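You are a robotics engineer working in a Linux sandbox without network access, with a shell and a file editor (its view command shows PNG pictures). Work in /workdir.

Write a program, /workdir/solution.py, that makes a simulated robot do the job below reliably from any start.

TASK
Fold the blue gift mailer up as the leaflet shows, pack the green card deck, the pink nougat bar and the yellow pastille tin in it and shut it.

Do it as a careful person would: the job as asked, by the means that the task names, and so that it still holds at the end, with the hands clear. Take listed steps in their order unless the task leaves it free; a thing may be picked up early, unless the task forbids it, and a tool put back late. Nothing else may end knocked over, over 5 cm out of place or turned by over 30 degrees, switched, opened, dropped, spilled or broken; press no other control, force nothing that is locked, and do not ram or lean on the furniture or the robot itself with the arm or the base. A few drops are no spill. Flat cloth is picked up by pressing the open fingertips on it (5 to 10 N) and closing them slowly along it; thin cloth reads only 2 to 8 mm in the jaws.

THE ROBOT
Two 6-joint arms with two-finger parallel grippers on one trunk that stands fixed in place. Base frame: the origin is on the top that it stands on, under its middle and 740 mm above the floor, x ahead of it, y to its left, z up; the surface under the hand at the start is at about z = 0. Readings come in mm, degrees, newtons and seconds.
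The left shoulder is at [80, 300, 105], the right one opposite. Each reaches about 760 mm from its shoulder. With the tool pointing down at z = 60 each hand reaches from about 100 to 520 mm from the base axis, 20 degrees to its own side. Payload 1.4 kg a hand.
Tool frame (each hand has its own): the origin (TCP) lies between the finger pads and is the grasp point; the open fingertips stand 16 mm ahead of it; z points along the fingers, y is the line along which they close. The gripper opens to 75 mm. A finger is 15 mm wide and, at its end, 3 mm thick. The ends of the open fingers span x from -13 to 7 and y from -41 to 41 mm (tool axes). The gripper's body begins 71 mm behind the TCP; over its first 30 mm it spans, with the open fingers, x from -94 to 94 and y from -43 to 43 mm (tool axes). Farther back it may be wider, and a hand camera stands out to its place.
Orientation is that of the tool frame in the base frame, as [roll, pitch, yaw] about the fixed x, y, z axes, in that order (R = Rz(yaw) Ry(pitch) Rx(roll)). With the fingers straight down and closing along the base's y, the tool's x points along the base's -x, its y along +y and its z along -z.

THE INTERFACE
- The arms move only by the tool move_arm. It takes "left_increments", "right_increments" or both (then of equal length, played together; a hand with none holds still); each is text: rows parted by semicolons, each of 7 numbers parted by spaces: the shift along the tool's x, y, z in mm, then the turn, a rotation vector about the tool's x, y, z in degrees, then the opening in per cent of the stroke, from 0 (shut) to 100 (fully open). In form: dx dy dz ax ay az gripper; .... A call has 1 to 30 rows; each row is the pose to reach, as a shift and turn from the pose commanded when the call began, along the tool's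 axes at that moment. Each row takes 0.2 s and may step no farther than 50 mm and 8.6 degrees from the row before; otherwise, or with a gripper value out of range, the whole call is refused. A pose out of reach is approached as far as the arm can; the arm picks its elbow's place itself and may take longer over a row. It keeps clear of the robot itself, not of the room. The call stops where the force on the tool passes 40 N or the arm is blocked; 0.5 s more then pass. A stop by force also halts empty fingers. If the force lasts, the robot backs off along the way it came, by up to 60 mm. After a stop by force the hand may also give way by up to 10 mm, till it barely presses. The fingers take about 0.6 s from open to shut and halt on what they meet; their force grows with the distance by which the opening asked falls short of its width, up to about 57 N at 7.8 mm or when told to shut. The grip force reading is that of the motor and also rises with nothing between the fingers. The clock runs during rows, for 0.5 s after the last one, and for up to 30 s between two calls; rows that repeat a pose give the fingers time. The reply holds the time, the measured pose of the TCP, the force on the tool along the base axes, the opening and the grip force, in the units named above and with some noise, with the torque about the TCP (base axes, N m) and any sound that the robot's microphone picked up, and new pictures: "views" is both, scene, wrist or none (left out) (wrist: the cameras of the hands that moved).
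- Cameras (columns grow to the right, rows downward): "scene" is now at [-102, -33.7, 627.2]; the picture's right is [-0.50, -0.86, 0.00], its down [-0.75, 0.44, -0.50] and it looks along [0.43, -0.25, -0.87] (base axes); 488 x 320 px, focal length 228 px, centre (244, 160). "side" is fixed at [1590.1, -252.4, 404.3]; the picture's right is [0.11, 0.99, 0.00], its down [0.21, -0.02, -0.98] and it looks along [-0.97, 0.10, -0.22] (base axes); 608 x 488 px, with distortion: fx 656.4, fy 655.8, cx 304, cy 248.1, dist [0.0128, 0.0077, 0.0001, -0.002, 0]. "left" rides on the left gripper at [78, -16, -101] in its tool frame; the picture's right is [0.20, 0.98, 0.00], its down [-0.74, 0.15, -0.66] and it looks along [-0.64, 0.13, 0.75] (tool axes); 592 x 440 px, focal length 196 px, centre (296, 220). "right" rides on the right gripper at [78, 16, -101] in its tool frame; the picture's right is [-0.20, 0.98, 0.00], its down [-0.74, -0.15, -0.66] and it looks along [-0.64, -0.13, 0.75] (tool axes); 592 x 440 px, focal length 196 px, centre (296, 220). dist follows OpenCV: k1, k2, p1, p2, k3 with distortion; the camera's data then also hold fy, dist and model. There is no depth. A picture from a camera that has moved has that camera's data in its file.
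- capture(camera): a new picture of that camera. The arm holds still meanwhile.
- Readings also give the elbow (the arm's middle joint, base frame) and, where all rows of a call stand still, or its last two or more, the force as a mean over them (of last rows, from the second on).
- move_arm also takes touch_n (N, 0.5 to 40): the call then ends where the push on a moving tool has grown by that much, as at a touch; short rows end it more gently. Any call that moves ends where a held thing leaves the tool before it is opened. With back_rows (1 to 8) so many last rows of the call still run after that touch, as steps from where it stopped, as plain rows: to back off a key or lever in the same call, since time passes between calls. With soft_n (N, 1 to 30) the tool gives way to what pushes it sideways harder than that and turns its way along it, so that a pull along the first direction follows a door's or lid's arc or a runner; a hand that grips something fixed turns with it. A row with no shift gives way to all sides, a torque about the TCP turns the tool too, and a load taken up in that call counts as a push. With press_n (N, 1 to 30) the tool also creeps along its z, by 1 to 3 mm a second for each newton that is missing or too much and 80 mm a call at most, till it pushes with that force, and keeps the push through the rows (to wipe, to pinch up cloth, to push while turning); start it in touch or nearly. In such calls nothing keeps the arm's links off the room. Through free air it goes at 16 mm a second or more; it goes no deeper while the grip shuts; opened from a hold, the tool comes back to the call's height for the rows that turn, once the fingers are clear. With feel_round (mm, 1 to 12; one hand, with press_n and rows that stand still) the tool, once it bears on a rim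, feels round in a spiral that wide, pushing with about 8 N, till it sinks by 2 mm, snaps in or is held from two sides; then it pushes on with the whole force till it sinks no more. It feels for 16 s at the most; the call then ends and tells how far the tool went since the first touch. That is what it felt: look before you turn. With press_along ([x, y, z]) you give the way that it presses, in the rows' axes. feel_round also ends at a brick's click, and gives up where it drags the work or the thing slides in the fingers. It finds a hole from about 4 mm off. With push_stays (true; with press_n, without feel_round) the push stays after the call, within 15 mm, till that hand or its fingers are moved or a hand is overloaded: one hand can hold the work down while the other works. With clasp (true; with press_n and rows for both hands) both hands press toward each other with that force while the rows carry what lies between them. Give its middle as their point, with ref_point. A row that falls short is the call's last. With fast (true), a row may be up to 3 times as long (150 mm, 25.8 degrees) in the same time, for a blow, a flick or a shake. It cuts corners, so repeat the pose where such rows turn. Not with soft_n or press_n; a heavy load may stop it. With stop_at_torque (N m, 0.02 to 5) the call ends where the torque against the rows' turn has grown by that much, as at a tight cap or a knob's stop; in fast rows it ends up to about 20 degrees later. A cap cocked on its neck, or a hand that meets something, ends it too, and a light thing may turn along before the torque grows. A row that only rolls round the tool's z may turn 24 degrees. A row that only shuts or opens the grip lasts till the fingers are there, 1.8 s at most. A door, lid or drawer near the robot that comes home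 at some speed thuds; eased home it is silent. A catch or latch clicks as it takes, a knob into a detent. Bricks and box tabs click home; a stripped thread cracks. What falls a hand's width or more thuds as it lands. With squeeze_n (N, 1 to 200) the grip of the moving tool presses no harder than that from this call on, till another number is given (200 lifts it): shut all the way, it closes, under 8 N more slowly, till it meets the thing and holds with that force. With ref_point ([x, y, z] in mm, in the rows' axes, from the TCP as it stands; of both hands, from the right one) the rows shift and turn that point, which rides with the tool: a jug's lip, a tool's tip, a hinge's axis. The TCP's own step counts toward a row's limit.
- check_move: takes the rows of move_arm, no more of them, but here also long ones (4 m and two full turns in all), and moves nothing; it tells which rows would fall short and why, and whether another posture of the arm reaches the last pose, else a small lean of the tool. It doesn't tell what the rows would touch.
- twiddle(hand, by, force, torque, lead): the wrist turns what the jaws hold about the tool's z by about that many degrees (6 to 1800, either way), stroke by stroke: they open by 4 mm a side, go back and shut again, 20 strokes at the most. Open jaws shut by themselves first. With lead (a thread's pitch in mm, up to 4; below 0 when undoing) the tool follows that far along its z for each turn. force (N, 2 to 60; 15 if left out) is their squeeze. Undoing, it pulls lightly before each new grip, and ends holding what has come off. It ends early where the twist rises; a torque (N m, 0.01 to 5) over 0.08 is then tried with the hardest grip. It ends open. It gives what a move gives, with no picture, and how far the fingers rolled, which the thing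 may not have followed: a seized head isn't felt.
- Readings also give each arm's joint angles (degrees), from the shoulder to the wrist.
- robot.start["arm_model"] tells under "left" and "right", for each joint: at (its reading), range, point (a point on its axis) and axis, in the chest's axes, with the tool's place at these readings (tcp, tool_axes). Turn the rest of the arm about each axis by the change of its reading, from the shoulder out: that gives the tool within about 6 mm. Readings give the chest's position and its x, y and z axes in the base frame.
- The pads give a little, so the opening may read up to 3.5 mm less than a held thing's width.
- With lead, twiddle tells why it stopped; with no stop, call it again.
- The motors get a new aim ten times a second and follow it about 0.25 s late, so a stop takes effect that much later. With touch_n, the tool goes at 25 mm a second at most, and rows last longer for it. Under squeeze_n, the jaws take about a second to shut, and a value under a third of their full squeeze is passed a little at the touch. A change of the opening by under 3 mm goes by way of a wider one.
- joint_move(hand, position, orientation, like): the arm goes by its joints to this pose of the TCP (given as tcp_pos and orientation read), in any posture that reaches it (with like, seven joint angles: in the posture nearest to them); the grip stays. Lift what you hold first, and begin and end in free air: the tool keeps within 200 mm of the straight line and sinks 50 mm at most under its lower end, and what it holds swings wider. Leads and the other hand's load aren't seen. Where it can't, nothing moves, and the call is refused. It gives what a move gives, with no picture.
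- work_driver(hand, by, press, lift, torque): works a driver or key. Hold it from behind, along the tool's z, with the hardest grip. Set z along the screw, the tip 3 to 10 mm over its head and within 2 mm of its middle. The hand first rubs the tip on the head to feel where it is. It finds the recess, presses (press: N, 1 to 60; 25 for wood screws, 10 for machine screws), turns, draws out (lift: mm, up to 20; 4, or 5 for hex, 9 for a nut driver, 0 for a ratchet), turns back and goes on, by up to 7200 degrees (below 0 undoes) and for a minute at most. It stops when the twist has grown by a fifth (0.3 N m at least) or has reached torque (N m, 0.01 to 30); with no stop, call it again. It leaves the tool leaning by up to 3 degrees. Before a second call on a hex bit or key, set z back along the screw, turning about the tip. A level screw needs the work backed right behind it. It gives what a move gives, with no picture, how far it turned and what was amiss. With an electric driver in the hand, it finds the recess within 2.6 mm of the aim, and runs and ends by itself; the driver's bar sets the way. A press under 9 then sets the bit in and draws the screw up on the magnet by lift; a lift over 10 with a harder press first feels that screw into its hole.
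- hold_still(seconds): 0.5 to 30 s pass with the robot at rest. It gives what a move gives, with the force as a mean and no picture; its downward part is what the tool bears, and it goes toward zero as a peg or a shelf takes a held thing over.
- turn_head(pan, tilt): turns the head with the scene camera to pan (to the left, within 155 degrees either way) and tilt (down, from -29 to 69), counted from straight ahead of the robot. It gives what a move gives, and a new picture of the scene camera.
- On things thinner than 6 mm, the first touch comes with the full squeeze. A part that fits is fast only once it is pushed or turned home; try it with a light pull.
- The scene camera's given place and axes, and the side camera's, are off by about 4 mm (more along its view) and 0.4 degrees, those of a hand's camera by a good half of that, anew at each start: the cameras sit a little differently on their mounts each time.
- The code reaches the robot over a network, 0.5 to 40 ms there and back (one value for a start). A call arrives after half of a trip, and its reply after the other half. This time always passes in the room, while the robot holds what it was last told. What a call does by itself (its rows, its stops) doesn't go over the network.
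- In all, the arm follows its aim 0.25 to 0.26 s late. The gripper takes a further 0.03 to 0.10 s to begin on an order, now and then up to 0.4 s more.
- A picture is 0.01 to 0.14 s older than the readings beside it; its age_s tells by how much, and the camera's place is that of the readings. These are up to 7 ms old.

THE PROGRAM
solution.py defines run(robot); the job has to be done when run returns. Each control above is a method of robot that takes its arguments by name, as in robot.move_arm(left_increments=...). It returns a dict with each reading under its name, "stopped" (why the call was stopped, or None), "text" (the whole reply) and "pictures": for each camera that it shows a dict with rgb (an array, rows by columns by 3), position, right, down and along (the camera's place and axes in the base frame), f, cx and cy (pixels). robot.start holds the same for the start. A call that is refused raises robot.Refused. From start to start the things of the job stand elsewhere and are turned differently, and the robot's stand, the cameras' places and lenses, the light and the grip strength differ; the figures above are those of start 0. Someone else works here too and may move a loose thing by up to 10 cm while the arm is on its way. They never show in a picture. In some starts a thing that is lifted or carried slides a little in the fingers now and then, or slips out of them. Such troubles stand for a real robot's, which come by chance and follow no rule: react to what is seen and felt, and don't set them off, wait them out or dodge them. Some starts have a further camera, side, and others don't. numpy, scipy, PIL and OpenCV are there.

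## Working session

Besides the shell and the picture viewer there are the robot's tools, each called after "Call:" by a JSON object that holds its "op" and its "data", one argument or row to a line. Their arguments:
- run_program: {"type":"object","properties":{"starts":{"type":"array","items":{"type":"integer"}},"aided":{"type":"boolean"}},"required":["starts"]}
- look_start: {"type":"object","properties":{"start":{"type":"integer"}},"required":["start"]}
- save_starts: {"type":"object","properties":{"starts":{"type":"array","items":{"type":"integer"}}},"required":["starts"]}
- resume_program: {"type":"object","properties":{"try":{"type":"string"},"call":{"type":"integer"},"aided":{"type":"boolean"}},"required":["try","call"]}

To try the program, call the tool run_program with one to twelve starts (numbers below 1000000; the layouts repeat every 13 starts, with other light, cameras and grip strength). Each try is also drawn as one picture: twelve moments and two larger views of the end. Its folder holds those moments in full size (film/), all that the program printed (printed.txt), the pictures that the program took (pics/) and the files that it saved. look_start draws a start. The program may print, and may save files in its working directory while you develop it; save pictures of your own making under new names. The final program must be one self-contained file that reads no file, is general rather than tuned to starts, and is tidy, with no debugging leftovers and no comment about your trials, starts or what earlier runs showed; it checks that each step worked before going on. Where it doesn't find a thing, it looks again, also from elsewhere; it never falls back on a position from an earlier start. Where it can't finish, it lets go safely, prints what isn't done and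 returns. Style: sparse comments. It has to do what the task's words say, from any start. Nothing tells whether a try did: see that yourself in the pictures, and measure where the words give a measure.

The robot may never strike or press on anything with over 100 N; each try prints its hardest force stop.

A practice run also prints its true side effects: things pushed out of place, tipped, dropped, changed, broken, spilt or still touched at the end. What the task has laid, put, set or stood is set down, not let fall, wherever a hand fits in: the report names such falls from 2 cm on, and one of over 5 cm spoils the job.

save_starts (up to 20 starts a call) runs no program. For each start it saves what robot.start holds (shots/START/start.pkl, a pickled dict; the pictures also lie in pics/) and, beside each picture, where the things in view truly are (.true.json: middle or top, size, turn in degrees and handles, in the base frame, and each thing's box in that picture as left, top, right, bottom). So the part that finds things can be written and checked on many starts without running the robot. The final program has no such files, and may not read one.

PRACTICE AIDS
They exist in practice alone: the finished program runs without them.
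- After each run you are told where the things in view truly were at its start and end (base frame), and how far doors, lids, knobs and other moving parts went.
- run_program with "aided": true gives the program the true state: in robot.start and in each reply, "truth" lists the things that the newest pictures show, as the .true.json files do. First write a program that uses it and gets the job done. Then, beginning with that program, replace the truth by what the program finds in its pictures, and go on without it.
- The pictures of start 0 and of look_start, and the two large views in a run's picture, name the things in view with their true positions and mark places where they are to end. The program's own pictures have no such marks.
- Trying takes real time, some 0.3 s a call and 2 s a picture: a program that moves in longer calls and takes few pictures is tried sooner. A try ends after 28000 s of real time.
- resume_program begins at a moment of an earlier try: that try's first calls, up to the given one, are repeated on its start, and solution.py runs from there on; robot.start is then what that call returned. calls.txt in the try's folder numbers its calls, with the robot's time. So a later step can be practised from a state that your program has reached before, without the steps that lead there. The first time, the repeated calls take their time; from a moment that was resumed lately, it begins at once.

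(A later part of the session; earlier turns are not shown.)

Call:
{"op": "run_program", "data": {
  "starts": [77,79,80,81,82,83,84,85,86,87,88,89],
  "aided": true
}}

```text
start 77: the program ran to its end; ended at 737 s after 353 calls; force stops 0; side effects: none; picture: runs/085_start77/film.png
truly, at the start (base frame, mm): blue gift mailer middle [407.0, -212.0, 2.0], turned 111.0 degrees; green card deck middle [445.0, -538.0, 8.0], turned -100.0 degrees; blue gift mailer inside top [403.0, -213.0, 3.0], turned 111.0 degrees; pink nougat bar middle [96.0, -104.0, 8.0], turned -167.0 degrees; yellow pastille tin middle [235.0, 76.0, 8.0], turned 101.0 degrees; blue gift mailer left back ear middle [365.0, -350.0, 2.0], turned to 0.0 degrees (shut 90.0, open 0.0); blue gift mailer left outer wall middle [454.0, -333.0, 2.0], turned to -0.0 degrees (shut 90.0, open 0.0); blue gift mailer back wall middle [322.0, -245.0, 2.0], turned to -0.0 degrees (shut 90.0, open 0.0); blue gift mailer left wall top middle [468.0, -370.0, 2.0], turned to 0.0 degrees (shut 90.0, open 0.0); blue gift mailer left front ear middle [531.0, -286.0, 2.0], turned to -0.0 degrees (shut 90.0, open 0.0); blue gift mailer left inner wall middle [482.0, -407.0, 2.0], turned to 0.0 degrees (shut 90.0, open 0.0); blue gift mailer left lid wing middle [279.0, -378.0, 2.0], turned to 0.0 degrees (shut 90.0, open 0.0); blue gift mailer front wall middle [491.0, -179.0, 2.0], turned to -0.0 degrees (shut 90.0, open 0.0); blue gift mailer lid middle [239.0, -277.0, 2.0], turned to -0.0 degrees (shut 90.0, open 0.0); blue gift mailer right back ear middle [282.0, -138.0, 2.0], turned to 0.0 degrees (shut 90.0, open 0.0); blue gift mailer right outer wall middle [360.0, -91.0, 2.0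], turned to -0.0 degrees (shut 90.0, open 0.0)
truly, at the end (base frame, mm): blue gift mailer middle [201.0, -132.0, 52.0], turned -80.0 degrees; green card deck middle [445.0, -538.0, 8.0], turned -100.0 degrees; blue gift mailer inside top [203.0, -131.0, 49.0], turned -80.0 degrees; pink nougat bar middle [-34.0, 119.0, 8.0], turned 0.0 degrees; yellow pastille tin middle [514.0, -444.0, 8.0], turned -30.0 degrees; blue gift mailer right wall top middle [280.0, -258.0, 73.0], turned to 56.1 degrees (shut 90.0, open 0.0); blue gift mailer right outer wall middle [247.0, -242.0, 62.0], turned to 51.1 degrees (shut 90.0, open 0.0); blue gift mailer right front ear middle [239.0, -217.0, 101.0], turned to 88.6 degrees (shut 90.0, open 0.0); blue gift mailer right inner wall middle [292.0, -222.0, 80.0], turned to 46.3 degrees (shut 90.0, open 0.0); blue gift mailer right back ear middle [270.0, -212.0, 26.0], turned to 86.9 degrees (shut 90.0, open 0.0); blue gift mailer front wall middle [212.0, -130.0, 122.0], turned to 78.4 degrees (shut 90.0, open 0.0); blue gift mailer right lid wing middle [361.0, -214.0, 2.0], turned to 0.3 degrees (shut 90.0, open 0.0); blue gift mailer back wall middle [256.0, -122.0, 2.0], turned to 69.3 degrees (shut 90.0, open 0.0); blue gift mailer left inner wall middle [166.0, 74.0, 53.0], turned to 1.1 degrees (shut 90.0, open 0.0); blue gift mailer lid middle [343.0, -107.0, 2.0], turned to -0.3 degrees (shut 90.0, open 0.0); blue gift mailer left front ear middle [208.0, -39.0, 101.0], turned to 89.9 degrees (shut 90.0, open 0.0)
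truly, parts that move: blue gift mailer left back ear turns from 90 (shut) to 0 (open) degrees: 0 at the start, 0 to 157.5 on the way, 84.7 at the end; blue gift mailer left outer wall turns from 90 (shut) to 0 (open) degrees: -0 at the start, -0 to 2.4 on the way, 2.3 at the end; blue gift mailer back wall turns from 90 (shut) to 0 (open) degrees: -0 at the start, -0.1 to 125.4 on the way, 69.3 at the end; blue gift mailer left wall top turns from 90 (shut) to 0 (open) degrees: 0 at the start, -0.1 to 0 on the way, -0.1 at the end; blue gift mailer left front ear turns from 90 (shut) to 0 (open) degrees: -0 at the start, -2.1 to 170.6 on the way, 89.9 at the end; blue gift mailer left inner wall turns from 90 (shut) to 0 (open) degrees: 0 at the start, 0 to 1.1 on the way, 1.1 at the end; blue gift mailer left lid wing turns from 90 (shut) to 0 (open) degrees: 0 at the start, -0.1 to 1.4 on the way, -0.1 at the end; blue gift mailer front wall turns from 90 (shut) to 0 (open) degrees: -0 at the start, -0 to 135.6 on the way, 78.4 at the end
failed

start 79: the program ran to its end; ended at 1014 s after 476 calls; force stops 0; side effects: none; picture: runs/085_start79/film.png
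truly, at the start (base frame, mm): blue gift mailer middle [204.0, 161.0, 2.0], turned -116.0 degrees; green card deck middle [165.0, 418.0, 8.0], turned -43.0 degrees; blue gift mailer inside top [207.0, 160.0, 3.0], turned -116.0 degrees; pink nougat bar middle [259.0, -103.0, 8.0], turned 157.0 degrees; yellow pastille tin middle [199.0, -248.0, 8.0], turned -22.0 degrees; mailer leaflet middle [438.0, -273.0, 133.0], turned -89.0 degrees; blue gift mailer left back ear middle [334.0, 224.0, 2.0], turned to 0.0 degrees (shut 90.0, open 0.0); blue gift mailer left inner wall middle [296.0, 349.0, 2.0], turned to 0.0 degrees (shut 90.0, open 0.0); blue gift mailer left lid wing middle [412.0, 180.0, 2.0], turned to 0.0 degrees (shut 90.0, open 0.0); blue gift mailer left wall top middle [279.0, 314.0, 2.0], turned to 0.0 degrees (shut 90.0, open 0.0); blue gift mailer left outer wall middle [261.0, 278.0, 2.0], turned to -0.0 degrees (shut 90.0, open 0.0); blue gift mailer back wall middle [285.0, 121.0, 2.0], turned to -0.0 degrees (shut 90.0, open 0.0); blue gift mailer lid middle [365.0, 82.0, 2.0], turned to -0.0 degrees (shut 90.0, open 0.0); blue gift mailer left front ear middle [174.0, 303.0, 2.0], turned to -0.0 degrees (shut 90.0, open 0.0); blue gift mailer tuck flap middle [441.0, 44.0, 2.0], turned to -0.0 degrees (shut 90.0, open 0.0); blue gift mailer right lid wing middle [316.0, -16.0, 2.0], turned to 0.0 degrees (shut 90.0, open 0.0)
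truly, at the end (base frame, mm): blue gift mailer middle [252.0, 21.0, 2.0], turned -86.0 degrees; green card deck middle [254.0, 22.0, 11.0], turned 94.0 degrees; blue gift mailer inside top [256.0, 21.0, 3.0], turned -86.0 degrees; pink nougat bar middle [252.0, 22.0, 27.0], turned -86.0 degrees; yellow pastille tin middle [254.0, 21.0, 43.0], turned 94.0 degrees; mailer leaflet middle [438.0, -272.0, 133.0], turned -89.0 degrees; blue gift mailer left wall top middle [246.0, 111.0, 75.0], turned to 85.0 degrees (shut 90.0, open 0.0); blue gift mailer left outer wall middle [246.0, 114.0, 38.0], turned to 89.6 degrees (shut 90.0, open 0.0); blue gift mailer left back ear middle [276.0, 113.0, 36.0], turned to 89.5 degrees (shut 90.0, open 0.0); blue gift mailer left front ear middle [213.0, 108.0, 38.0], turned to 89.5 degrees (shut 90.0, open 0.0); blue gift mailer left inner wall middle [246.0, 107.0, 39.0], turned to 94.4 degrees (shut 90.0, open 0.0); blue gift mailer left lid wing middle [248.0, 103.0, 47.0], turned to 89.2 degrees (shut 90.0, open 0.0); blue gift mailer right wall top middle [258.0, -69.0, 75.0], turned to 88.4 degrees (shut 90.0, open 0.0); blue gift mailer right outer wall middle [258.0, -73.0, 38.0], turned to 89.6 degrees (shut 90.0, open 0.0); blue gift mailer right front ear middle [225.0, -71.0, 38.0], turned to 89.5 degrees (shut 90.0, open 0.0); blue gift mailer right inner wall middle [257.0, -66.0, 39.0], turned to 91.0 degrees (shut 90.0, open 0.0)
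truly, parts that move: blue gift mailer left back ear turns from 90 (shut) to 0 (open) degrees: 0 at the start, 0 to 148 on the way, 89.5 at the end; blue gift mailer left inner wall turns from 90 (shut) to 0 (open) degrees: 0 at the start, -0.1 to 110.3 on the way, 94.4 at the end; blue gift mailer left lid wing turns from 90 (shut) to 0 (open) degrees: 0 at the start, -1.6 to 122.2 on the way, 89.2 at the end; blue gift mailer left wall top turns from 90 (shut) to 0 (open) degrees: 0 at the start, -0.1 to 90.9 on the way, 85 at the end; blue gift mailer left outer wall turns from 90 (shut) to 0 (open) degrees: -0 at the start, -0.6 to 90.3 on the way, 89.6 at the end; blue gift mailer back wall turns from 90 (shut) to 0 (open) degrees: -0 at the start, -0 to 130.8 on the way, 90.3 at the end; blue gift mailer lid turns from 90 (shut) to 0 (open) degrees: -0 at the start, -1.6 to 90 on the way, 90 at the end; blue gift mailer left front ear turns from 90 (shut) to 0 (open) degrees: -0 at the start, -0.1 to 162.5 on the way, 89.5 at the end

start 80: the program ran to its end; ended at 217 s after 85 calls; force stops 0; side effects: none; picture: runs/085_start80/film.png
truly, at the start (base frame, mm): blue gift mailer middle [138.0, 109.0, 2.0], turned -103.0 degrees; green card deck middle [327.0, 320.0, 8.0], turned 88.0 degrees; blue gift mailer inside top [142.0, 108.0, 3.0], turned -103.0 degrees; pink nougat bar middle [215.0, -153.0, 8.0], turned -93.0 degrees; yellow pastille tin middle [241.0, -318.0, 8.0], turned -44.0 degrees; mailer leaflet middle [434.0, -320.0, 133.0], turned -90.0 degrees; blue gift mailer left lid wing middle [337.0, 175.0, 2.0], turned to 0.0 degrees (shut 90.0, open 0.0); blue gift mailer left back ear middle [251.0, 200.0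, 2.0], turned to 0.0 degrees (shut 90.0, open 0.0); blue gift mailer left inner wall middle [186.0, 313.0, 2.0], turned to 0.0 degrees (shut 90.0, open 0.0); blue gift mailer left wall top middle [177.0, 275.0, 2.0], turned to 0.0 degrees (shut 90.0, open 0.0); blue gift mailer left outer wall middle [168.0, 236.0, 2.0], turned to -0.0 degrees (shut 90.0, open 0.0); blue gift mailer lid middle [313.0, 68.0, 2.0], turned to -0.0 degrees (shut 90.0, open 0.0); blue gift mailer tuck flap middle [396.0, 49.0, 2.0], turned to -0.0 degrees (shut 90.0, open 0.0); blue gift mailer right lid wing middle [287.0, -38.0, 2.0], turned to 0.0 degrees (shut 90.0, open 0.0); blue gift mailer back wall middle [226.0, 89.0, 2.0], turned to -0.0 degrees (shut 90.0, open 0.0); blue gift mailer right back ear middle [199.0, -22.0, 2.0], turned to 0.0 degrees (shut 90.0, open 0.0)
truly, at the end (base frame, mm): blue gift mailer middle [138.0, 109.0, 2.0], turned -103.0 degrees; green card deck middle [423.0, 387.0, 8.0], turned 90.0 degrees; blue gift mailer inside top [142.0, 108.0, 3.0], turned -103.0 degrees; pink nougat bar middle [215.0, -153.0, 8.0], turned -93.0 degrees; yellow pastille tin middle [241.0, -318.0, 8.0], turned -44.0 degrees; blue gift mailer left inner wall middle [186.0, 313.0, 2.0], turned to 0.0 degrees (shut 90.0, open 0.0); mailer leaflet middle [434.0, -320.0, 133.0], turned -90.0 degrees; blue gift mailer left wall top middle [177.0, 275.0, 2.0], turned to 0.0 degrees (shut 90.0, open 0.0); blue gift mailer left outer wall middle [168.0, 236.0, 2.0], turned to -0.0 degrees (shut 90.0, open 0.0); blue gift mailer left back ear middle [251.0, 200.0, 2.0], turned to 0.0 degrees (shut 90.0, open 0.0); blue gift mailer left front ear middle [77.0, 241.0, 2.0], turned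 to -0.0 degrees (shut 90.0, open 0.0); blue gift mailer left lid wing middle [337.0, 175.0, 2.0], turned to 0.0 degrees (shut 90.0, open 0.0); oak napkin tray middle [210.0, 685.0, 18.0], turned -90.0 degrees; blue gift mailer back wall middle [226.0, 89.0, 2.0], turned to -0.0 degrees (shut 90.0, open 0.0); blue gift mailer right inner wall middle [90.0, -94.0, 2.0], turned to 0.0 degrees (shut 90.0, open 0.0); blue gift mailer front wall middle [50.0, 130.0, 2.0], turned to -0.0 degrees (shut 90.0, open 0.0)
truly, parts that move: blue gift mailer left lid wing turns from 90 (shut) to 0 (open) degrees: 0 at the start, 0 to 0 on the way, 0 at the end; blue gift mailer left back ear turns from 90 (shut) to 0 (open) degrees: 0 at the start, 0 to 0 on the way, 0 at the end; blue gift mailer left inner wall turns from 90 (shut) to 0 (open) degrees: 0 at the start, 0 to 0 on the way, 0 at the end; blue gift mailer left wall top turns from 90 (shut) to 0 (open) degrees: 0 at the start, 0 to 0 on the way, 0 at the end; blue gift mailer left outer wall turns from 90 (shut) to 0 (open) degrees: -0 at the start, -0 to -0 on the way, -0 at the end; blue gift mailer lid turns from 90 (shut) to 0 (open) degrees: -0 at the start, -0 to -0 on the way, -0 at the end; blue gift mailer tuck flap turns from 90 (shut) to 0 (open) degrees: -0 at the start, -0 to -0 on the way, -0 at the end; blue gift mailer right lid wing turns from 90 (shut) to 0 (open) degrees: 0 at the start, 0 to 0 on the way, 0 at the end
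failed

start 81: the program ran to its end; ended at 1057 s after 499 calls; force stops 0; side effects: none; picture: runs/085_start81/film.png
truly, at the start (base frame, mm): blue gift mailer middle [184.0, 52.0, 2.0], turned -112.0 degrees; green card deck middle [422.0, 190.0, 8.0], turned 55.0 degrees; blue gift mailer inside top [188.0, 50.0, 3.0], turned -112.0 degrees; pink nougat bar middle [229.0, -412.0, 8.0], turned 85.0 degrees; yellow pastille tin middle [254.0, -214.0, 8.0], turned 125.0 degrees; mailer leaflet middle [428.0, -342.0, 133.0], turned -94.0 degrees; blue gift mailer left inner wall middle [262.0, 246.0, 2.0], turned to 0.0 degrees (shut 90.0, open 0.0); blue gift mailer left wall top middle [248.0, 209.0, 2.0], turned to 0.0 degrees (shut 90.0, open 0.0); blue gift mailer right lid wing middle [309.0, -116.0, 2.0], turned to 0.0 degrees (shut 90.0, open 0.0); blue gift mailer left back ear middle [309.0, 124.0, 2.0], turned to 0.0 degrees (shut 90.0, open 0.0); blue gift mailer left outer wall middle [233.0, 172.0, 2.0], turned to -0.0 degrees (shut 90.0, open 0.0); blue gift mailer left lid wing middle [391.0, 86.0, 2.0], turned to 0.0 degrees (shut 90.0, open 0.0); blue gift mailer right back ear middle [224.0, -87.0, 2.0], turned to 0.0 degrees (shut 90.0, open 0.0); blue gift mailer right inner wall middle [106.0, -142.0, 2.0], turned to 0.0 degrees (shut 90.0, open 0.0); blue gift mailer right wall top middle [121.0, -106.0, 2.0], turned to 0.0 degrees (shut 90.0, open 0.0); blue gift mailer left front ear middle [144.0, 191.0, 2.0], turned to -0.0 degrees (shut 90.0, open 0.0)
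truly, at the end (base frame, mm): blue gift mailer middle [334.0, 5.0, 2.0], turned -96.0 degrees; green card deck middle [328.0, 8.0, 11.0], turned -99.0 degrees; blue gift mailer inside top [338.0, 5.0, 3.0], turned -96.0 degrees; pink nougat bar middle [330.0, 8.0, 27.0], turned 84.0 degrees; yellow pastille tin middle [332.0, 8.0, 43.0], turned 84.0 degrees; blue gift mailer left outer wall middle [344.0, 98.0, 38.0], turned to 89.6 degrees (shut 90.0, open 0.0); blue gift mailer left front ear middle [310.0, 98.0, 39.0], turned to 89.5 degrees (shut 90.0, open 0.0); blue gift mailer right front ear middle [291.0, -81.0, 39.0], turned to 89.5 degrees (shut 90.0, open 0.0); blue gift mailer left wall top middle [343.0, 95.0, 75.0], turned to 89.9 degrees (shut 90.0, open 0.0); blue gift mailer right outer wall middle [324.0, -88.0, 38.0], turned to 89.7 degrees (shut 90.0, open 0.0); blue gift mailer left inner wall middle [343.0, 91.0, 39.0], turned to 89.5 degrees (shut 90.0, open 0.0); blue gift mailer left lid wing middle [337.0, 88.0, 73.0], turned to 88.8 degrees (shut 90.0, open 0.0); blue gift mailer right wall top middle [325.0, -85.0, 75.0], turned to 84.0 degrees (shut 90.0, open 0.0); blue gift mailer right inner wall middle [325.0, -81.0, 39.0], turned to 95.4 degrees (shut 90.0, open 0.0); blue gift mailer left back ear middle [373.0, 92.0, 36.0], turned to 89.5 degrees (shut 90.0, open 0.0); blue gift mailer right lid wing middle [320.0, -76.0, 73.0], turned to 88.8 degrees (shut 90.0, open 0.0)
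truly, parts that move: blue gift mailer left inner wall turns from 90 (shut) to 0 (open) degrees: 0 at the start, 0 to 110.8 on the way, 89.5 at the end; blue gift mailer left wall top turns from 90 (shut) to 0 (open) degrees: 0 at the start, -0.2 to 92.9 on the way, 89.9 at the end; blue gift mailer right lid wing turns from 90 (shut) to 0 (open) degrees: 0 at the start, -0.6 to 105.9 on the way, 88.8 at the end; blue gift mailer left back ear turns from 90 (shut) to 0 (open) degrees: 0 at the start, 0 to 152.6 on the way, 89.5 at the end; blue gift mailer left outer wall turns from 90 (shut) to 0 (open) degrees: -0 at the start, -0 to 90.3 on the way, 89.6 at the end; blue gift mailer left lid wing turns from 90 (shut) to 0 (open) degrees: 0 at the start, -0.8 to 111 on the way, 88.8 at the end; blue gift mailer right back ear turns from 90 (shut) to 0 (open) degrees: 0 at the start, 0 to 157.4 on the way, 89.5 at the end; blue gift mailer right inner wall turns from 90 (shut) to 0 (open) degrees: 0 at the start, 0 to 110.5 on the way, 95.4 at the end
failed

start 82: the program ran to its end; ended at 729 s after 317 calls; force stops 0; side effects: gift box front is still touched; picture: runs/085_start82/film.png
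truly, at the start (base frame, mm): blue gift mailer middle [137.0, 129.0, 2.0], turned -70.0 degrees; green card deck middle [243.0, 428.0, 8.0], turned -38.0 degrees; blue gift mailer inside top [141.0, 131.0, 3.0], turned -70.0 degrees; pink nougat bar middle [67.0, -133.0, 8.0], turned -150.0 degrees; yellow pastille tin middle [231.0, -175.0, 8.0], turned -99.0 degrees; blue gift mailer tuck flap middle [386.0, 219.0, 2.0], turned to -0.0 degrees (shut 90.0, open 0.0); blue gift mailer left lid wing middle [268.0, 293.0, 2.0], turned to 0.0 degrees (shut 90.0, open 0.0); blue gift mailer lid middle [306.0, 190.0, 2.0], turned to -0.0 degrees (shut 90.0, open 0.0); mailer leaflet middle [390.0, -204.0, 133.0], turned -89.0 degrees; blue gift mailer right lid wing middle [342.0, 88.0, 2.0], turned to 0.0 degrees (shut 90.0, open 0.0); blue gift mailer left back ear middle [182.0, 267.0, 2.0], turned to 0.0 degrees (shut 90.0, open 0.0); blue gift mailer back wall middle [222.0, 160.0, 2.0], turned to -0.0 degrees (shut 90.0, open 0.0); blue gift mailer right back ear middle [259.0, 52.0, 2.0], turned to 0.0 degrees (shut 90.0, open 0.0); blue gift mailer left outer wall middle [93.0, 252.0, 2.0], turned to -0.0 degrees (shut 90.0, open 0.0); blue gift mailer right inner wall middle [208.0, -67.0, 2.0], turned to 0.0 degrees (shut 90.0, open 0.0); blue gift mailer left inner wall middle [66.0, 326.0, 2.0], turned to 0.0 degrees (shut 90.0, open 0.0)
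truly, at the end (base frame, mm): blue gift mailer middle [229.0, 288.0, 43.0], turned -113.0 degrees; green card deck middle [-21.0, 486.0, 8.0], turned -180.0 degrees; blue gift mailer inside top [232.0, 287.0, 41.0], turned -113.0 degrees; pink nougat bar middle [-20.0, -114.0, 8.0], turned 1.0 degrees; yellow pastille tin middle [224.0, -391.0, 8.0], turned -89.0 degrees; blue gift mailer left front ear middle [267.0, 375.0, 107.0], turned to 77.8 degrees (shut 90.0, open 0.0); blue gift mailer front wall middle [210.0, 296.0, 117.0], turned to 64.8 degrees (shut 90.0, open 0.0); blue gift mailer left outer wall middle [279.0, 408.0, 44.0], turned to 0.4 degrees (shut 90.0, open 0.0); blue gift mailer left wall top middle [295.0, 445.0, 44.0], turned to 1.0 degrees (shut 90.0, open 0.0); blue gift mailer left back ear middle [326.0, 345.0, 29.0], turned to 89.0 degrees (shut 90.0, open 0.0); blue gift mailer left inner wall middle [312.0, 480.0, 45.0], turned to 1.1 degrees (shut 90.0, open 0.0); mailer leaflet middle [392.0, -310.0, 133.0], turned -85.0 degrees; blue gift mailer right front ear middle [196.0, 207.0, 106.0], turned to 95.5 degrees (shut 90.0, open 0.0); blue gift mailer back wall middle [295.0, 261.0, 5.0], turned to 54.6 degrees (shut 90.0, open 0.0); blue gift mailer left lid wing middle [418.0, 327.0, 11.0], turned to -0.6 degrees (shut 90.0, open 0.0); blue gift mailer right outer wall middle [195.0, 168.0, 56.0], turned to 34.7 degrees (shut 90.0, open 0.0)
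truly, parts that move: blue gift mailer tuck flap turns from 90 (shut) to 0 (open) degrees: -0 at the start, -0 to 2.9 on the way, 1.1 at the end; blue gift mailer left lid wing turns from 90 (shut) to 0 (open) degrees: 0 at the start, -0.6 to 1.6 on the way, -0.6 at the end; blue gift mailer lid turns from 90 (shut) to 0 (open) degrees: -0 at the start, -1.2 to 9.6 on the way, -0.7 at the end; blue gift mailer right lid wing turns from 90 (shut) to 0 (open) degrees: 0 at the start, -0.1 to 0.9 on the way, -0 at the end; blue gift mailer left back ear turns from 90 (shut) to 0 (open) degrees: 0 at the start, 0 to 156.4 on the way, 89 at the end; blue gift mailer back wall turns from 90 (shut) to 0 (open) degrees: -0 at the start, -0 to 133 on the way, 54.6 at the end; blue gift mailer right back ear turns from 90 (shut) to 0 (open) degrees: 0 at the start, 0 to 157.8 on the way, 89.3 at the end; blue gift mailer left outer wall turns from 90 (shut) to 0 (open) degrees: -0 at the start, -0 to 12.7 on the way, 0.4 at the end
failed

start 83: the program ran to its end; ended at 894 s after 436 calls; force stops 0; side effects: none; picture: runs/085_start83/film.png
truly, at the start (base frame, mm): blue gift mailer middle [385.0, -266.0, 2.0], turned 123.0 degrees; green card deck middle [439.0, -570.0, 8.0], turned -36.0 degrees; blue gift mailer inside top [382.0, -268.0, 3.0], turned 123.0 degrees; pink nougat bar middle [117.0, -105.0, 8.0], turned -119.0 degrees; yellow pastille tin middle [157.0, 43.0, 8.0], turned 11.0 degrees; blue gift mailer back wall middle [309.0, -316.0, 2.0], turned to -0.0 degrees (shut 90.0, open 0.0); blue gift mailer left outer wall middle [456.0, -375.0, 2.0], turned to -0.0 degrees (shut 90.0, open 0.0); blue gift mailer front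 wall middle [461.0, -217.0, 2.0], turned to -0.0 degrees (shut 90.0, open 0.0); blue gift mailer left back ear middle [373.0, -410.0, 2.0], turned to 0.0 degrees (shut 90.0, open 0.0); blue gift mailer left front ear middle [522.0, -313.0, 2.0], turned to -0.0 degrees (shut 90.0, open 0.0); blue gift mailer left wall top middle [478.0, -408.0, 2.0], turned to 0.0 degrees (shut 90.0, open 0.0); blue gift mailer right outer wall middle [314.0, -157.0, 2.0], turned to -0.0 degrees (shut 90.0, open 0.0); blue gift mailer right back ear middle [248.0, -219.0, 2.0], turned to 0.0 degrees (shut 90.0, open 0.0); blue gift mailer left inner wall middle [499.0, -441.0, 2.0], turned to 0.0 degrees (shut 90.0, open 0.0); blue gift mailer lid middle [235.0, -364.0, 2.0], turned to -0.0 degrees (shut 90.0, open 0.0); blue gift mailer right front ear middle [397.0, -122.0, 2.0], turned to -0.0 degrees (shut 90.0, open 0.0)
truly, at the end (base frame, mm): blue gift mailer middle [263.0, 13.0, 2.0], turned -93.0 degrees; green card deck middle [260.0, 8.0, 11.0], turned 88.0 degrees; blue gift mailer inside top [266.0, 13.0, 3.0], turned -93.0 degrees; pink nougat bar middle [266.0, 10.0, 27.0], turned -93.0 degrees; yellow pastille tin middle [267.0, 11.0, 43.0], turned -92.0 degrees; blue gift mailer left wall top middle [267.0, 103.0, 75.0], turned to 87.3 degrees (shut 90.0, open 0.0); blue gift mailer left outer wall middle [267.0, 106.0, 38.0], turned to 89.6 degrees (shut 90.0, open 0.0); blue gift mailer left front ear middle [233.0, 104.0, 39.0], turned to 89.4 degrees (shut 90.0, open 0.0); blue gift mailer right wall top middle [258.0, -77.0, 75.0], turned to 85.6 degrees (shut 90.0, open 0.0); blue gift mailer left inner wall middle [267.0, 99.0, 39.0], turned to 92.2 degrees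 (shut 90.0, open 0.0); blue gift mailer left lid wing middle [268.0, 95.0, 46.0], turned to 89.2 degrees (shut 90.0, open 0.0); blue gift mailer left back ear middle [296.0, 101.0, 36.0], turned to 89.5 degrees (shut 90.0, open 0.0); blue gift mailer right outer wall middle [258.0, -81.0, 38.0], turned to 89.6 degrees (shut 90.0, open 0.0); blue gift mailer right front ear middle [224.0, -76.0, 39.0], turned to 89.5 degrees (shut 90.0, open 0.0); blue gift mailer right back ear middle [287.0, -79.0, 36.0], turned to 89.5 degrees (shut 90.0, open 0.0); blue gift mailer right inner wall middle [258.0, -74.0, 39.0], turned to 93.8 degrees (shut 90.0, open 0.0)
truly, parts that move: blue gift mailer back wall turns from 90 (shut) to 0 (open) degrees: -0 at the start, -0 to 128.4 on the way, 91 at the end; blue gift mailer left outer wall turns from 90 (shut) to 0 (open) degrees: -0 at the start, -0 to 90.4 on the way, 89.6 at the end; blue gift mailer front wall turns from 90 (shut) to 0 (open) degrees: -0 at the start, -0 to 135.3 on the way, 83.9 at the end; blue gift mailer left back ear turns from 90 (shut) to 0 (open) degrees: 0 at the start, 0 to 155.1 on the way, 89.5 at the end; blue gift mailer left front ear turns from 90 (shut) to 0 (open) degrees: -0 at the start, -1.7 to 165.8 on the way, 89.4 at the end; blue gift mailer left wall top turns from 90 (shut) to 0 (open) degrees: 0 at the start, -0.1 to 89.8 on the way, 87.3 at the end; blue gift mailer right outer wall turns from 90 (shut) to 0 (open) degrees: -0 at the start, -0 to 90.5 on the way, 89.6 at the end; blue gift mailer right back ear turns from 90 (shut) to 0 (open) degrees: 0 at the start, 0 to 155.4 on the way, 89.5 at the end

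start 84: the program ran to its end; ended at 918 s after 447 calls; force stops 1, the hardest at 40 N; side effects: none; picture: runs/085_start84/film.png
truly, at the start (base frame, mm): blue gift mailer middle [138.0, 33.0, 2.0], turned -98.0 degrees; green card deck middle [321.0, 248.0, 8.0], turned 161.0 degrees; blue gift mailer inside top [142.0, 32.0, 3.0], turned -98.0 degrees; pink nougat bar middle [253.0, -231.0, 8.0], turned -38.0 degrees; yellow pastille tin middle [183.0, -369.0, 8.0], turned -122.0 degrees; mailer leaflet middle [434.0, -370.0, 133.0], turned -90.0 degrees; blue gift mailer right lid wing middle [299.0, -101.0, 2.0], turned to 0.0 degrees (shut 90.0, open 0.0); blue gift mailer left lid wing middle [331.0, 114.0, 2.0], turned to 0.0 degrees (shut 90.0, open 0.0); blue gift mailer right back ear middle [209.0, -93.0, 2.0], turned to 0.0 degrees (shut 90.0, open 0.0); blue gift mailer left back ear middle [243.0, 132.0, 2.0], turned to 0.0 degrees (shut 90.0, open 0.0); blue gift mailer right inner wall middle [107.0, -174.0, 2.0], turned to 0.0 degrees (shut 90.0, open 0.0); blue gift mailer left inner wall middle [169.0, 240.0, 2.0], turned to 0.0 degrees (shut 90.0, open 0.0); blue gift mailer right wall top middle [113.0, -135.0, 2.0], turned to 0.0 degrees (shut 90.0, open 0.0); blue gift mailer left wall top middle [163.0, 201.0, 2.0], turned to 0.0 degrees (shut 90.0, open 0.0); blue gift mailer right outer wall middle [119.0, -96.0, 2.0], turned to -0.0 degrees (shut 90.0, open 0.0); blue gift mailer left outer wall middle [157.0, 161.0, 2.0], turned to -0.0 degrees (shut 90.0, open 0.0)
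truly, at the end (base frame, mm): blue gift mailer middle [270.0, -10.0, 2.0], turned -92.0 degrees; green card deck middle [274.0, -11.0, 11.0], turned 90.0 degrees; blue gift mailer inside top [274.0, -10.0, 3.0], turned -92.0 degrees; pink nougat bar middle [272.0, -13.0, 27.0], turned -92.0 degrees; yellow pastille tin middle [272.0, -13.0, 43.0], turned -92.0 degrees; mailer leaflet middle [434.0, -370.0, 133.0], turned -90.0 degrees; oak napkin tray middle [210.0, 635.0, 18.0], turned -90.0 degrees; blue gift mailer right wall top middle [268.0, -100.0, 75.0], turned to 88.6 degrees (shut 90.0, open 0.0); blue gift mailer right outer wall middle [267.0, -103.0, 38.0], turned to 89.6 degrees (shut 90.0, open 0.0); blue gift mailer right front ear middle [234.0, -99.0, 39.0], turned to 89.4 degrees (shut 90.0, open 0.0); blue gift mailer right inner wall middle [268.0, -96.0, 39.0], turned to 90.8 degrees (shut 90.0, open 0.0); blue gift mailer right back ear middle [297.0, -101.0, 36.0], turned to 89.5 degrees (shut 90.0, open 0.0); blue gift mailer left wall top middle [273.0, 80.0, 75.0], turned to 86.5 degrees (shut 90.0, open 0.0); blue gift mailer left outer wall middle [273.0, 84.0, 38.0], turned to 89.6 degrees (shut 90.0, open 0.0); blue gift mailer left front ear middle [239.0, 81.0, 39.0], turned to 89.4 degrees (shut 90.0, open 0.0); blue gift mailer left inner wall middle [273.0, 76.0, 39.0], turned to 92.9 degrees (shut 90.0, open 0.0)
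truly, parts that move: blue gift mailer right lid wing turns from 90 (shut) to 0 (open) degrees: 0 at the start, 0 to 101.3 on the way, 89.2 at the end; blue gift mailer left lid wing turns from 90 (shut) to 0 (open) degrees: 0 at the start, -0.9 to 116.2 on the way, 89.2 at the end; blue gift mailer right back ear turns from 90 (shut) to 0 (open) degrees: 0 at the start, 0 to 159.6 on the way, 89.5 at the end; blue gift mailer left back ear turns from 90 (shut) to 0 (open) degrees: 0 at the start, -0.1 to 153.3 on the way, 89.5 at the end; blue gift mailer right inner wall turns from 90 (shut) to 0 (open) degrees: 0 at the start, 0 to 109.5 on the way, 90.8 at the end; blue gift mailer left inner wall turns from 90 (shut) to 0 (open) degrees: 0 at the start, 0 to 104.4 on the way, 92.9 at the end; blue gift mailer right wall top turns from 90 (shut) to 0 (open) degrees: 0 at the start, -0.5 to 99.1 on the way, 88.6 at the end; blue gift mailer left wall top turns from 90 (shut) to 0 (open) degrees: 0 at the start, -0.1 to 96.2 on the way, 86.5 at the end

start 85: the program ran to its end; ended at 1029 s after 475 calls; force stops 0; side effects: none; picture: runs/085_start85/film.png
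truly, at the start (base frame, mm): blue gift mailer middle [397.0, -223.0, 2.0], turned 145.0 degrees; green card deck middle [390.0, -536.0, 8.0], turned 82.0 degrees; blue gift mailer inside top [395.0, -226.0, 3.0], turned 145.0 degrees; pink nougat bar middle [107.0, -98.0, 8.0], turned 75.0 degrees; yellow pastille tin middle [108.0, 66.0, 8.0], turned -43.0 degrees; blue gift mailer back wall middle [345.0, -297.0, 2.0], turned to -0.0 degrees (shut 90.0, open 0.0); blue gift mailer left back ear middle [439.0, -362.0, 2.0], turned to 0.0 degrees (shut 90.0, open 0.0); blue gift mailer left outer wall middle [503.0, -298.0, 2.0], turned to -0.0 degrees (shut 90.0, open 0.0); blue gift mailer lid middle [294.0, -370.0, 2.0], turned to -0.0 degrees (shut 90.0, open 0.0); blue gift mailer left lid wing middle [383.0, -432.0, 2.0], turned to 0.0 degrees (shut 90.0, open 0.0); blue gift mailer left wall top middle [536.0, -321.0, 2.0], turned to 0.0 degrees (shut 90.0, open 0.0); blue gift mailer front wall middle [449.0, -149.0, 2.0], turned to -0.0 degrees (shut 90.0, open 0.0); blue gift mailer right back ear middle [253.0, -230.0, 2.0], turned to 0.0 degrees (shut 90.0, open 0.0); blue gift mailer left front ear middle [542.0, -216.0, 2.0], turned to -0.0 degrees (shut 90.0, open 0.0); blue gift mailer left inner wall middle [568.0, -344.0, 2.0], turned to 0.0 degrees (shut 90.0, open 0.0); blue gift mailer right outer wall middle [291.0, -148.0, 2.0], turned to -0.0 degrees (shut 90.0, open 0.0)
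truly, at the end (base frame, mm): blue gift mailer middle [249.0, -16.0, 2.0], turned -99.0 degrees; green card deck middle [250.0, -18.0, 11.0], turned -98.0 degrees; blue gift mailer inside top [253.0, -17.0, 3.0], turned -99.0 degrees; pink nougat bar middle [248.0, -18.0, 27.0], turned 81.0 degrees; yellow pastille tin middle [247.0, -17.0, 43.0], turned -99.0 degrees; blue gift mailer right wall top middle [235.0, -106.0, 75.0], turned to 88.9 degrees (shut 90.0, open 0.0); blue gift mailer right outer wall middle [235.0, -109.0, 38.0], turned to 89.6 degrees (shut 90.0, open 0.0); blue gift mailer right back ear middle [264.0, -110.0, 36.0], turned to 89.5 degrees (shut 90.0, open 0.0); blue gift mailer right inner wall middle [236.0, -102.0, 39.0], turned to 90.5 degrees (shut 90.0, open 0.0); blue gift mailer right lid wing middle [237.0, -98.0, 48.0], turned to 89.2 degrees (shut 90.0, open 0.0); blue gift mailer right front ear middle [202.0, -100.0, 39.0], turned to 89.6 degrees (shut 90.0, open 0.0); blue gift mailer left wall top middle [264.0, 73.0, 75.0], turned to 86.9 degrees (shut 90.0, open 0.0); blue gift mailer left front ear middle [230.0, 78.0, 39.0], turned to 89.4 degrees (shut 90.0, open 0.0); blue gift mailer left outer wall middle [264.0, 76.0, 38.0], turned to 89.6 degrees (shut 90.0, open 0.0); blue gift mailer left inner wall middle [263.0, 69.0, 39.0], turned to 92.5 degrees (shut 90.0, open 0.0); blue gift mailer left lid wing middle [263.0, 65.0, 48.0], turned to 89.2 degrees (shut 90.0, open 0.0)
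truly, parts that move: blue gift mailer back wall turns from 90 (shut) to 0 (open) degrees: -0 at the start, -0.2 to 134.2 on the way, 91.1 at the end; blue gift mailer left back ear turns from 90 (shut) to 0 (open) degrees: 0 at the start, 0 to 151.8 on the way, 89.5 at the end; blue gift mailer left outer wall turns from 90 (shut) to 0 (open) degrees: -0 at the start, -0.3 to 91 on the way, 89.6 at the end; blue gift mailer lid turns from 90 (shut) to 0 (open) degrees: -0 at the start, -1.6 to 88.6 on the way, 88.6 at the end; blue gift mailer left lid wing turns from 90 (shut) to 0 (open) degrees: 0 at the start, -2.2 to 114.8 on the way, 89.2 at the end; blue gift mailer left wall top turns from 90 (shut) to 0 (open) degrees: 0 at the start, -0.1 to 89.9 on the way, 86.9 at the end; blue gift mailer front wall turns from 90 (shut) to 0 (open) degrees: -0 at the start, -0 to 135.2 on the way, 83.5 at the end; blue gift mailer right back ear turns from 90 (shut) to 0 (open) degrees: 0 at the start, 0 to 156.2 on the way, 89.5 at the end

start 86: the program ran to its end; ended at 907 s after 438 calls; force stops 0; side effects: none; picture: runs/085_start86/film.png
truly, at the start (base frame, mm): blue gift mailer middle [405.0, -198.0, 2.0], turned 119.0 degrees; green card deck middle [295.0, -547.0, 8.0], turned -46.0 degrees; blue gift mailer inside top [402.0, -200.0, 3.0], turned 119.0 degrees; pink nougat bar middle [98.0, -78.0, 8.0], turned -85.0 degrees; yellow pastille tin middle [191.0, 125.0, 8.0], turned 93.0 degrees; blue gift mailer left back ear middle [382.0, -341.0, 2.0], turned to 0.0 degrees (shut 90.0, open 0.0); blue gift mailer left outer wall middle [468.0, -312.0, 2.0], turned to -0.0 degrees (shut 90.0, open 0.0); blue gift mailer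 back wall middle [326.0, -242.0, 2.0], turned to -0.0 degrees (shut 90.0, open 0.0); blue gift mailer left wall top middle [487.0, -347.0, 2.0], turned to 0.0 degrees (shut 90.0, open 0.0); blue gift mailer left lid wing middle [301.0, -380.0, 2.0], turned to 0.0 degrees (shut 90.0, open 0.0); blue gift mailer left inner wall middle [506.0, -381.0, 2.0], turned to 0.0 degrees (shut 90.0, open 0.0); blue gift mailer left front ear middle [538.0, -255.0, 2.0], turned to -0.0 degrees (shut 90.0, open 0.0); blue gift mailer lid middle [248.0, -285.0, 2.0], turned to -0.0 degrees (shut 90.0, open 0.0); blue gift mailer front wall middle [484.0, -155.0, 2.0], turned to -0.0 degrees (shut 90.0, open 0.0); blue gift mailer right back ear middle [272.0, -141.0, 2.0], turned to 0.0 degrees (shut 90.0, open 0.0); blue gift mailer right outer wall middle [343.0, -84.0, 2.0], turned to -0.0 degrees (shut 90.0, open 0.0)
truly, at the end (base frame, mm): blue gift mailer middle [271.0, 6.0, 2.0], turned -87.0 degrees; green card deck middle [275.0, 4.0, 11.0], turned 94.0 degrees; blue gift mailer inside top [275.0, 6.0, 3.0], turned -87.0 degrees; pink nougat bar middle [273.0, 3.0, 27.0], turned -86.0 degrees; yellow pastille tin middle [276.0, -3.0, 43.0], turned 93.0 degrees; blue gift mailer right wall top middle [276.0, -84.0, 75.0], turned to 89.7 degrees (shut 90.0, open 0.0); blue gift mailer left wall top middle [266.0, 96.0, 75.0], turned to 87.8 degrees (shut 90.0, open 0.0); blue gift mailer right outer wall middle [276.0, -87.0, 38.0], turned to 89.6 degrees (shut 90.0, open 0.0); blue gift mailer right front ear middle [243.0, -86.0, 38.0], turned to 89.5 degrees (shut 90.0, open 0.0); blue gift mailer left outer wall middle [265.0, 100.0, 38.0], turned to 89.6 degrees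 (shut 90.0, open 0.0); blue gift mailer left front ear middle [233.0, 94.0, 38.0], turned to 89.5 degrees (shut 90.0, open 0.0); blue gift mailer right inner wall middle [276.0, -80.0, 39.0], turned to 89.7 degrees (shut 90.0, open 0.0); blue gift mailer right lid wing middle [276.0, -76.0, 48.0], turned to 89.1 degrees (shut 90.0, open 0.0); blue gift mailer left back ear middle [295.0, 98.0, 36.0], turned to 89.5 degrees (shut 90.0, open 0.0); blue gift mailer left inner wall middle [266.0, 92.0, 39.0], turned to 91.6 degrees (shut 90.0, open 0.0); blue gift mailer left lid wing middle [267.0, 89.0, 48.0], turned to 89.2 degrees (shut 90.0, open 0.0)
truly, parts that move: blue gift mailer left back ear turns from 90 (shut) to 0 (open) degrees: 0 at the start, 0 to 152.8 on the way, 89.5 at the end; blue gift mailer left outer wall turns from 90 (shut) to 0 (open) degrees: -0 at the start, -0 to 90.4 on the way, 89.6 at the end; blue gift mailer back wall turns from 90 (shut) to 0 (open) degrees: -0 at the start, -0.1 to 132.8 on the way, 91.1 at the end; blue gift mailer left wall top turns from 90 (shut) to 0 (open) degrees: 0 at the start, 0 to 92.9 on the way, 87.8 at the end; blue gift mailer left lid wing turns from 90 (shut) to 0 (open) degrees: 0 at the start, -0.9 to 124.3 on the way, 89.2 at the end; blue gift mailer left inner wall turns from 90 (shut) to 0 (open) degrees: 0 at the start, 0 to 110 on the way, 91.6 at the end; blue gift mailer left front ear turns from 90 (shut) to 0 (open) degrees: -0 at the start, -0 to 167 on the way, 89.5 at the end; blue gift mailer lid turns from 90 (shut) to 0 (open) degrees: -0 at the start, -2.6 to 88.6 on the way, 88.6 at the end

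start 87: the program ran to its end; ended at 966 s after 440 calls; force stops 0; side effects: none; picture: runs/085_start87/film.png
truly, at the start (base frame, mm): blue gift mailer middle [160.0, 92.0, 2.0], turned -107.0 degrees; green card deck middle [360.0, 268.0, 8.0], turned 113.0 degrees; blue gift mailer inside top [164.0, 90.0, 3.0], turned -107.0 degrees; pink nougat bar middle [252.0, -257.0, 8.0], turned -119.0 degrees; yellow pastille tin middle [203.0, -416.0, 8.0], turned -38.0 degrees; mailer leaflet middle [442.0, -349.0, 133.0], turned -90.0 degrees; blue gift mailer left lid wing middle [362.0, 145.0, 2.0], turned to 0.0 degrees (shut 90.0, open 0.0); blue gift mailer left back ear middle [278.0, 175.0, 2.0], turned to 0.0 degrees (shut 90.0, open 0.0); blue gift mailer left inner wall middle [220.0, 292.0, 2.0], turned to 0.0 degrees (shut 90.0, open 0.0); blue gift mailer left wall top middle [209.0, 254.0, 2.0], turned to 0.0 degrees (shut 90.0, open 0.0); blue gift mailer left outer wall middle [197.0, 216.0, 2.0], turned to -0.0 degrees (shut 90.0, open 0.0); blue gift mailer right lid wing middle [300.0, -64.0, 2.0], turned to 0.0 degrees (shut 90.0, open 0.0); blue gift mailer lid middle [332.0, 40.0, 2.0], turned to -0.0 degrees (shut 90.0, open 0.0); blue gift mailer right back ear middle [212.0, -43.0, 2.0], turned to 0.0 degrees (shut 90.0, open 0.0); blue gift mailer back wall middle [247.0, 65.0, 2.0], turned to -0.0 degrees (shut 90.0, open 0.0); blue gift mailer right inner wall middle [100.0, -109.0, 2.0], turned to 0.0 degrees (shut 90.0, open 0.0)
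truly, at the end (base frame, mm): blue gift mailer middle [274.0, 3.0, 2.0], turned -87.0 degrees; green card deck middle [276.0, 2.0, 11.0], turned 93.0 degrees; blue gift mailer inside top [278.0, 3.0, 3.0], turned -87.0 degrees; pink nougat bar middle [277.0, 3.0, 27.0], turned -87.0 degrees; yellow pastille tin middle [277.0, -17.0, 43.0], turned 93.0 degrees; mailer leaflet middle [442.0, -349.0, 133.0], turned -90.0 degrees; oak napkin tray middle [210.0, 635.0, 18.0], turned -90.0 degrees; blue gift mailer right wall top middle [279.0, -87.0, 75.0], turned to 89.7 degrees (shut 90.0, open 0.0); blue gift mailer left wall top middle [269.0, 93.0, 75.0], turned to 89.3 degrees (shut 90.0, open 0.0); blue gift mailer right front ear middle [245.0, -89.0, 39.0], turned to 89.5 degrees (shut 90.0, open 0.0); blue gift mailer right outer wall middle [279.0, -91.0, 38.0], turned to 89.6 degrees (shut 90.0, open 0.0); blue gift mailer left outer wall middle [269.0, 96.0, 38.0], turned to 89.6 degrees (shut 90.0, open 0.0); blue gift mailer left front ear middle [235.0, 91.0, 39.0], turned to 89.5 degrees (shut 90.0, open 0.0); blue gift mailer right inner wall middle [279.0, -84.0, 39.0], turned to 89.8 degrees (shut 90.0, open 0.0); blue gift mailer right lid wing middle [279.0, -80.0, 48.0], turned to 89.1 degrees (shut 90.0, open 0.0); blue gift mailer left inner wall middle [270.0, 89.0, 39.0], turned to 90.2 degrees (shut 90.0, open 0.0)
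truly, parts that move: blue gift mailer left lid wing turns from 90 (shut) to 0 (open) degrees: 0 at the start, -0.2 to 118.2 on the way, 89.2 at the end; blue gift mailer left back ear turns from 90 (shut) to 0 (open) degrees: 0 at the start, 0 to 152.6 on the way, 89.5 at the end; blue gift mailer left inner wall turns from 90 (shut) to 0 (open) degrees: 0 at the start, 0 to 109.9 on the way, 90.2 at the end; blue gift mailer left wall top turns from 90 (shut) to 0 (open) degrees: 0 at the start, 0 to 96.4 on the way, 89.3 at the end; blue gift mailer left outer wall turns from 90 (shut) to 0 (open) degrees: -0 at the start, -0 to 90.5 on the way, 89.6 at the end; blue gift mailer right lid wing turns from 90 (shut) to 0 (open) degrees: 0 at the start, 0 to 93.3 on the way, 89.1 at the end; blue gift mailer lid turns from 90 (shut) to 0 (open) degrees: -0 at the start, -0.7 to 88.4 on the way, 88.4 at the end; blue gift mailer right back ear turns from 90 (shut) to 0 (open) degrees: 0 at the start, 0 to 160.6 on the way, 89.5 at the end

start 88: the program ran to its end; ended at 1169 s after 540 calls; force stops 0; side effects: none; picture: runs/085_start88/film.png
truly, at the start (base frame, mm): blue gift mailer middle [131.0, 122.0, 2.0], turned -79.0 degrees; green card deck middle [292.0, 404.0, 8.0], turned -122.0 degrees; blue gift mailer inside top [135.0, 123.0, 3.0], turned -79.0 degrees; pink nougat bar middle [246.0, -290.0, 8.0], turned 50.0 degrees; yellow pastille tin middle [66.0, -162.0, 8.0], turned -97.0 degrees; mailer leaflet middle [432.0, -257.0, 133.0], turned -88.0 degrees; blue gift mailer left lid wing middle [286.0, 263.0, 2.0], turned to 0.0 degrees (shut 90.0, open 0.0); blue gift mailer tuck flap middle [390.0, 172.0, 2.0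], turned to -0.0 degrees (shut 90.0, open 0.0); blue gift mailer lid middle [307.0, 156.0, 2.0], turned to -0.0 degrees (shut 90.0, open 0.0); blue gift mailer left back ear middle [197.0, 251.0, 2.0], turned to 0.0 degrees (shut 90.0, open 0.0); blue gift mailer back wall middle [220.0, 139.0, 2.0], turned to -0.0 degrees (shut 90.0, open 0.0); blue gift mailer right inner wall middle [170.0, -83.0, 2.0], turned to 0.0 degrees (shut 90.0, open 0.0); blue gift mailer right lid wing middle [327.0, 48.0, 2.0], turned to 0.0 degrees (shut 90.0, open 0.0); blue gift mailer right wall top middle [163.0, -45.0, 2.0], turned to 0.0 degrees (shut 90.0, open 0.0); blue gift mailer left outer wall middle [106.0, 250.0, 2.0], turned to -0.0 degrees (shut 90.0, open 0.0); blue gift mailer left wall top middle [99.0, 289.0, 2.0], turned to 0.0 degrees (shut 90.0, open 0.0)
truly, at the end (base frame, mm): blue gift mailer middle [315.0, 7.0, 2.0], turned -98.0 degrees; green card deck middle [315.0, 8.0, 11.0], turned -98.0 degrees; blue gift mailer inside top [319.0, 6.0, 3.0], turned -98.0 degrees; pink nougat bar middle [318.0, 4.0, 27.0], turned 83.0 degrees; yellow pastille tin middle [316.0, 4.0, 43.0], turned 83.0 degrees; blue gift mailer right outer wall middle [302.0, -86.0, 38.0], turned to 89.6 degrees (shut 90.0, open 0.0); blue gift mailer left front ear middle [294.0, 101.0, 39.0], turned to 89.4 degrees (shut 90.0, open 0.0); blue gift mailer left outer wall middle [328.0, 100.0, 38.0], turned to 89.6 degrees (shut 90.0, open 0.0); blue gift mailer right wall top middle [302.0, -82.0, 75.0], turned to 88.2 degrees (shut 90.0, open 0.0); blue gift mailer right front ear middle [269.0, -77.0, 39.0], turned to 89.4 degrees (shut 90.0, open 0.0); blue gift mailer right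 inner wall middle [303.0, -79.0, 39.0], turned to 91.2 degrees (shut 90.0, open 0.0); blue gift mailer left wall top middle [327.0, 96.0, 75.0], turned to 90.9 degrees (shut 90.0, open 0.0); blue gift mailer left inner wall middle [327.0, 93.0, 39.0], turned to 88.6 degrees (shut 90.0, open 0.0); blue gift mailer right back ear middle [331.0, -86.0, 36.0], turned to 89.5 degrees (shut 90.0, open 0.0); blue gift mailer left lid wing middle [320.0, 90.0, 73.0], turned to 88.7 degrees (shut 90.0, open 0.0); blue gift mailer right lid wing middle [297.0, -74.0, 73.0], turned to 88.8 degrees (shut 90.0, open 0.0)
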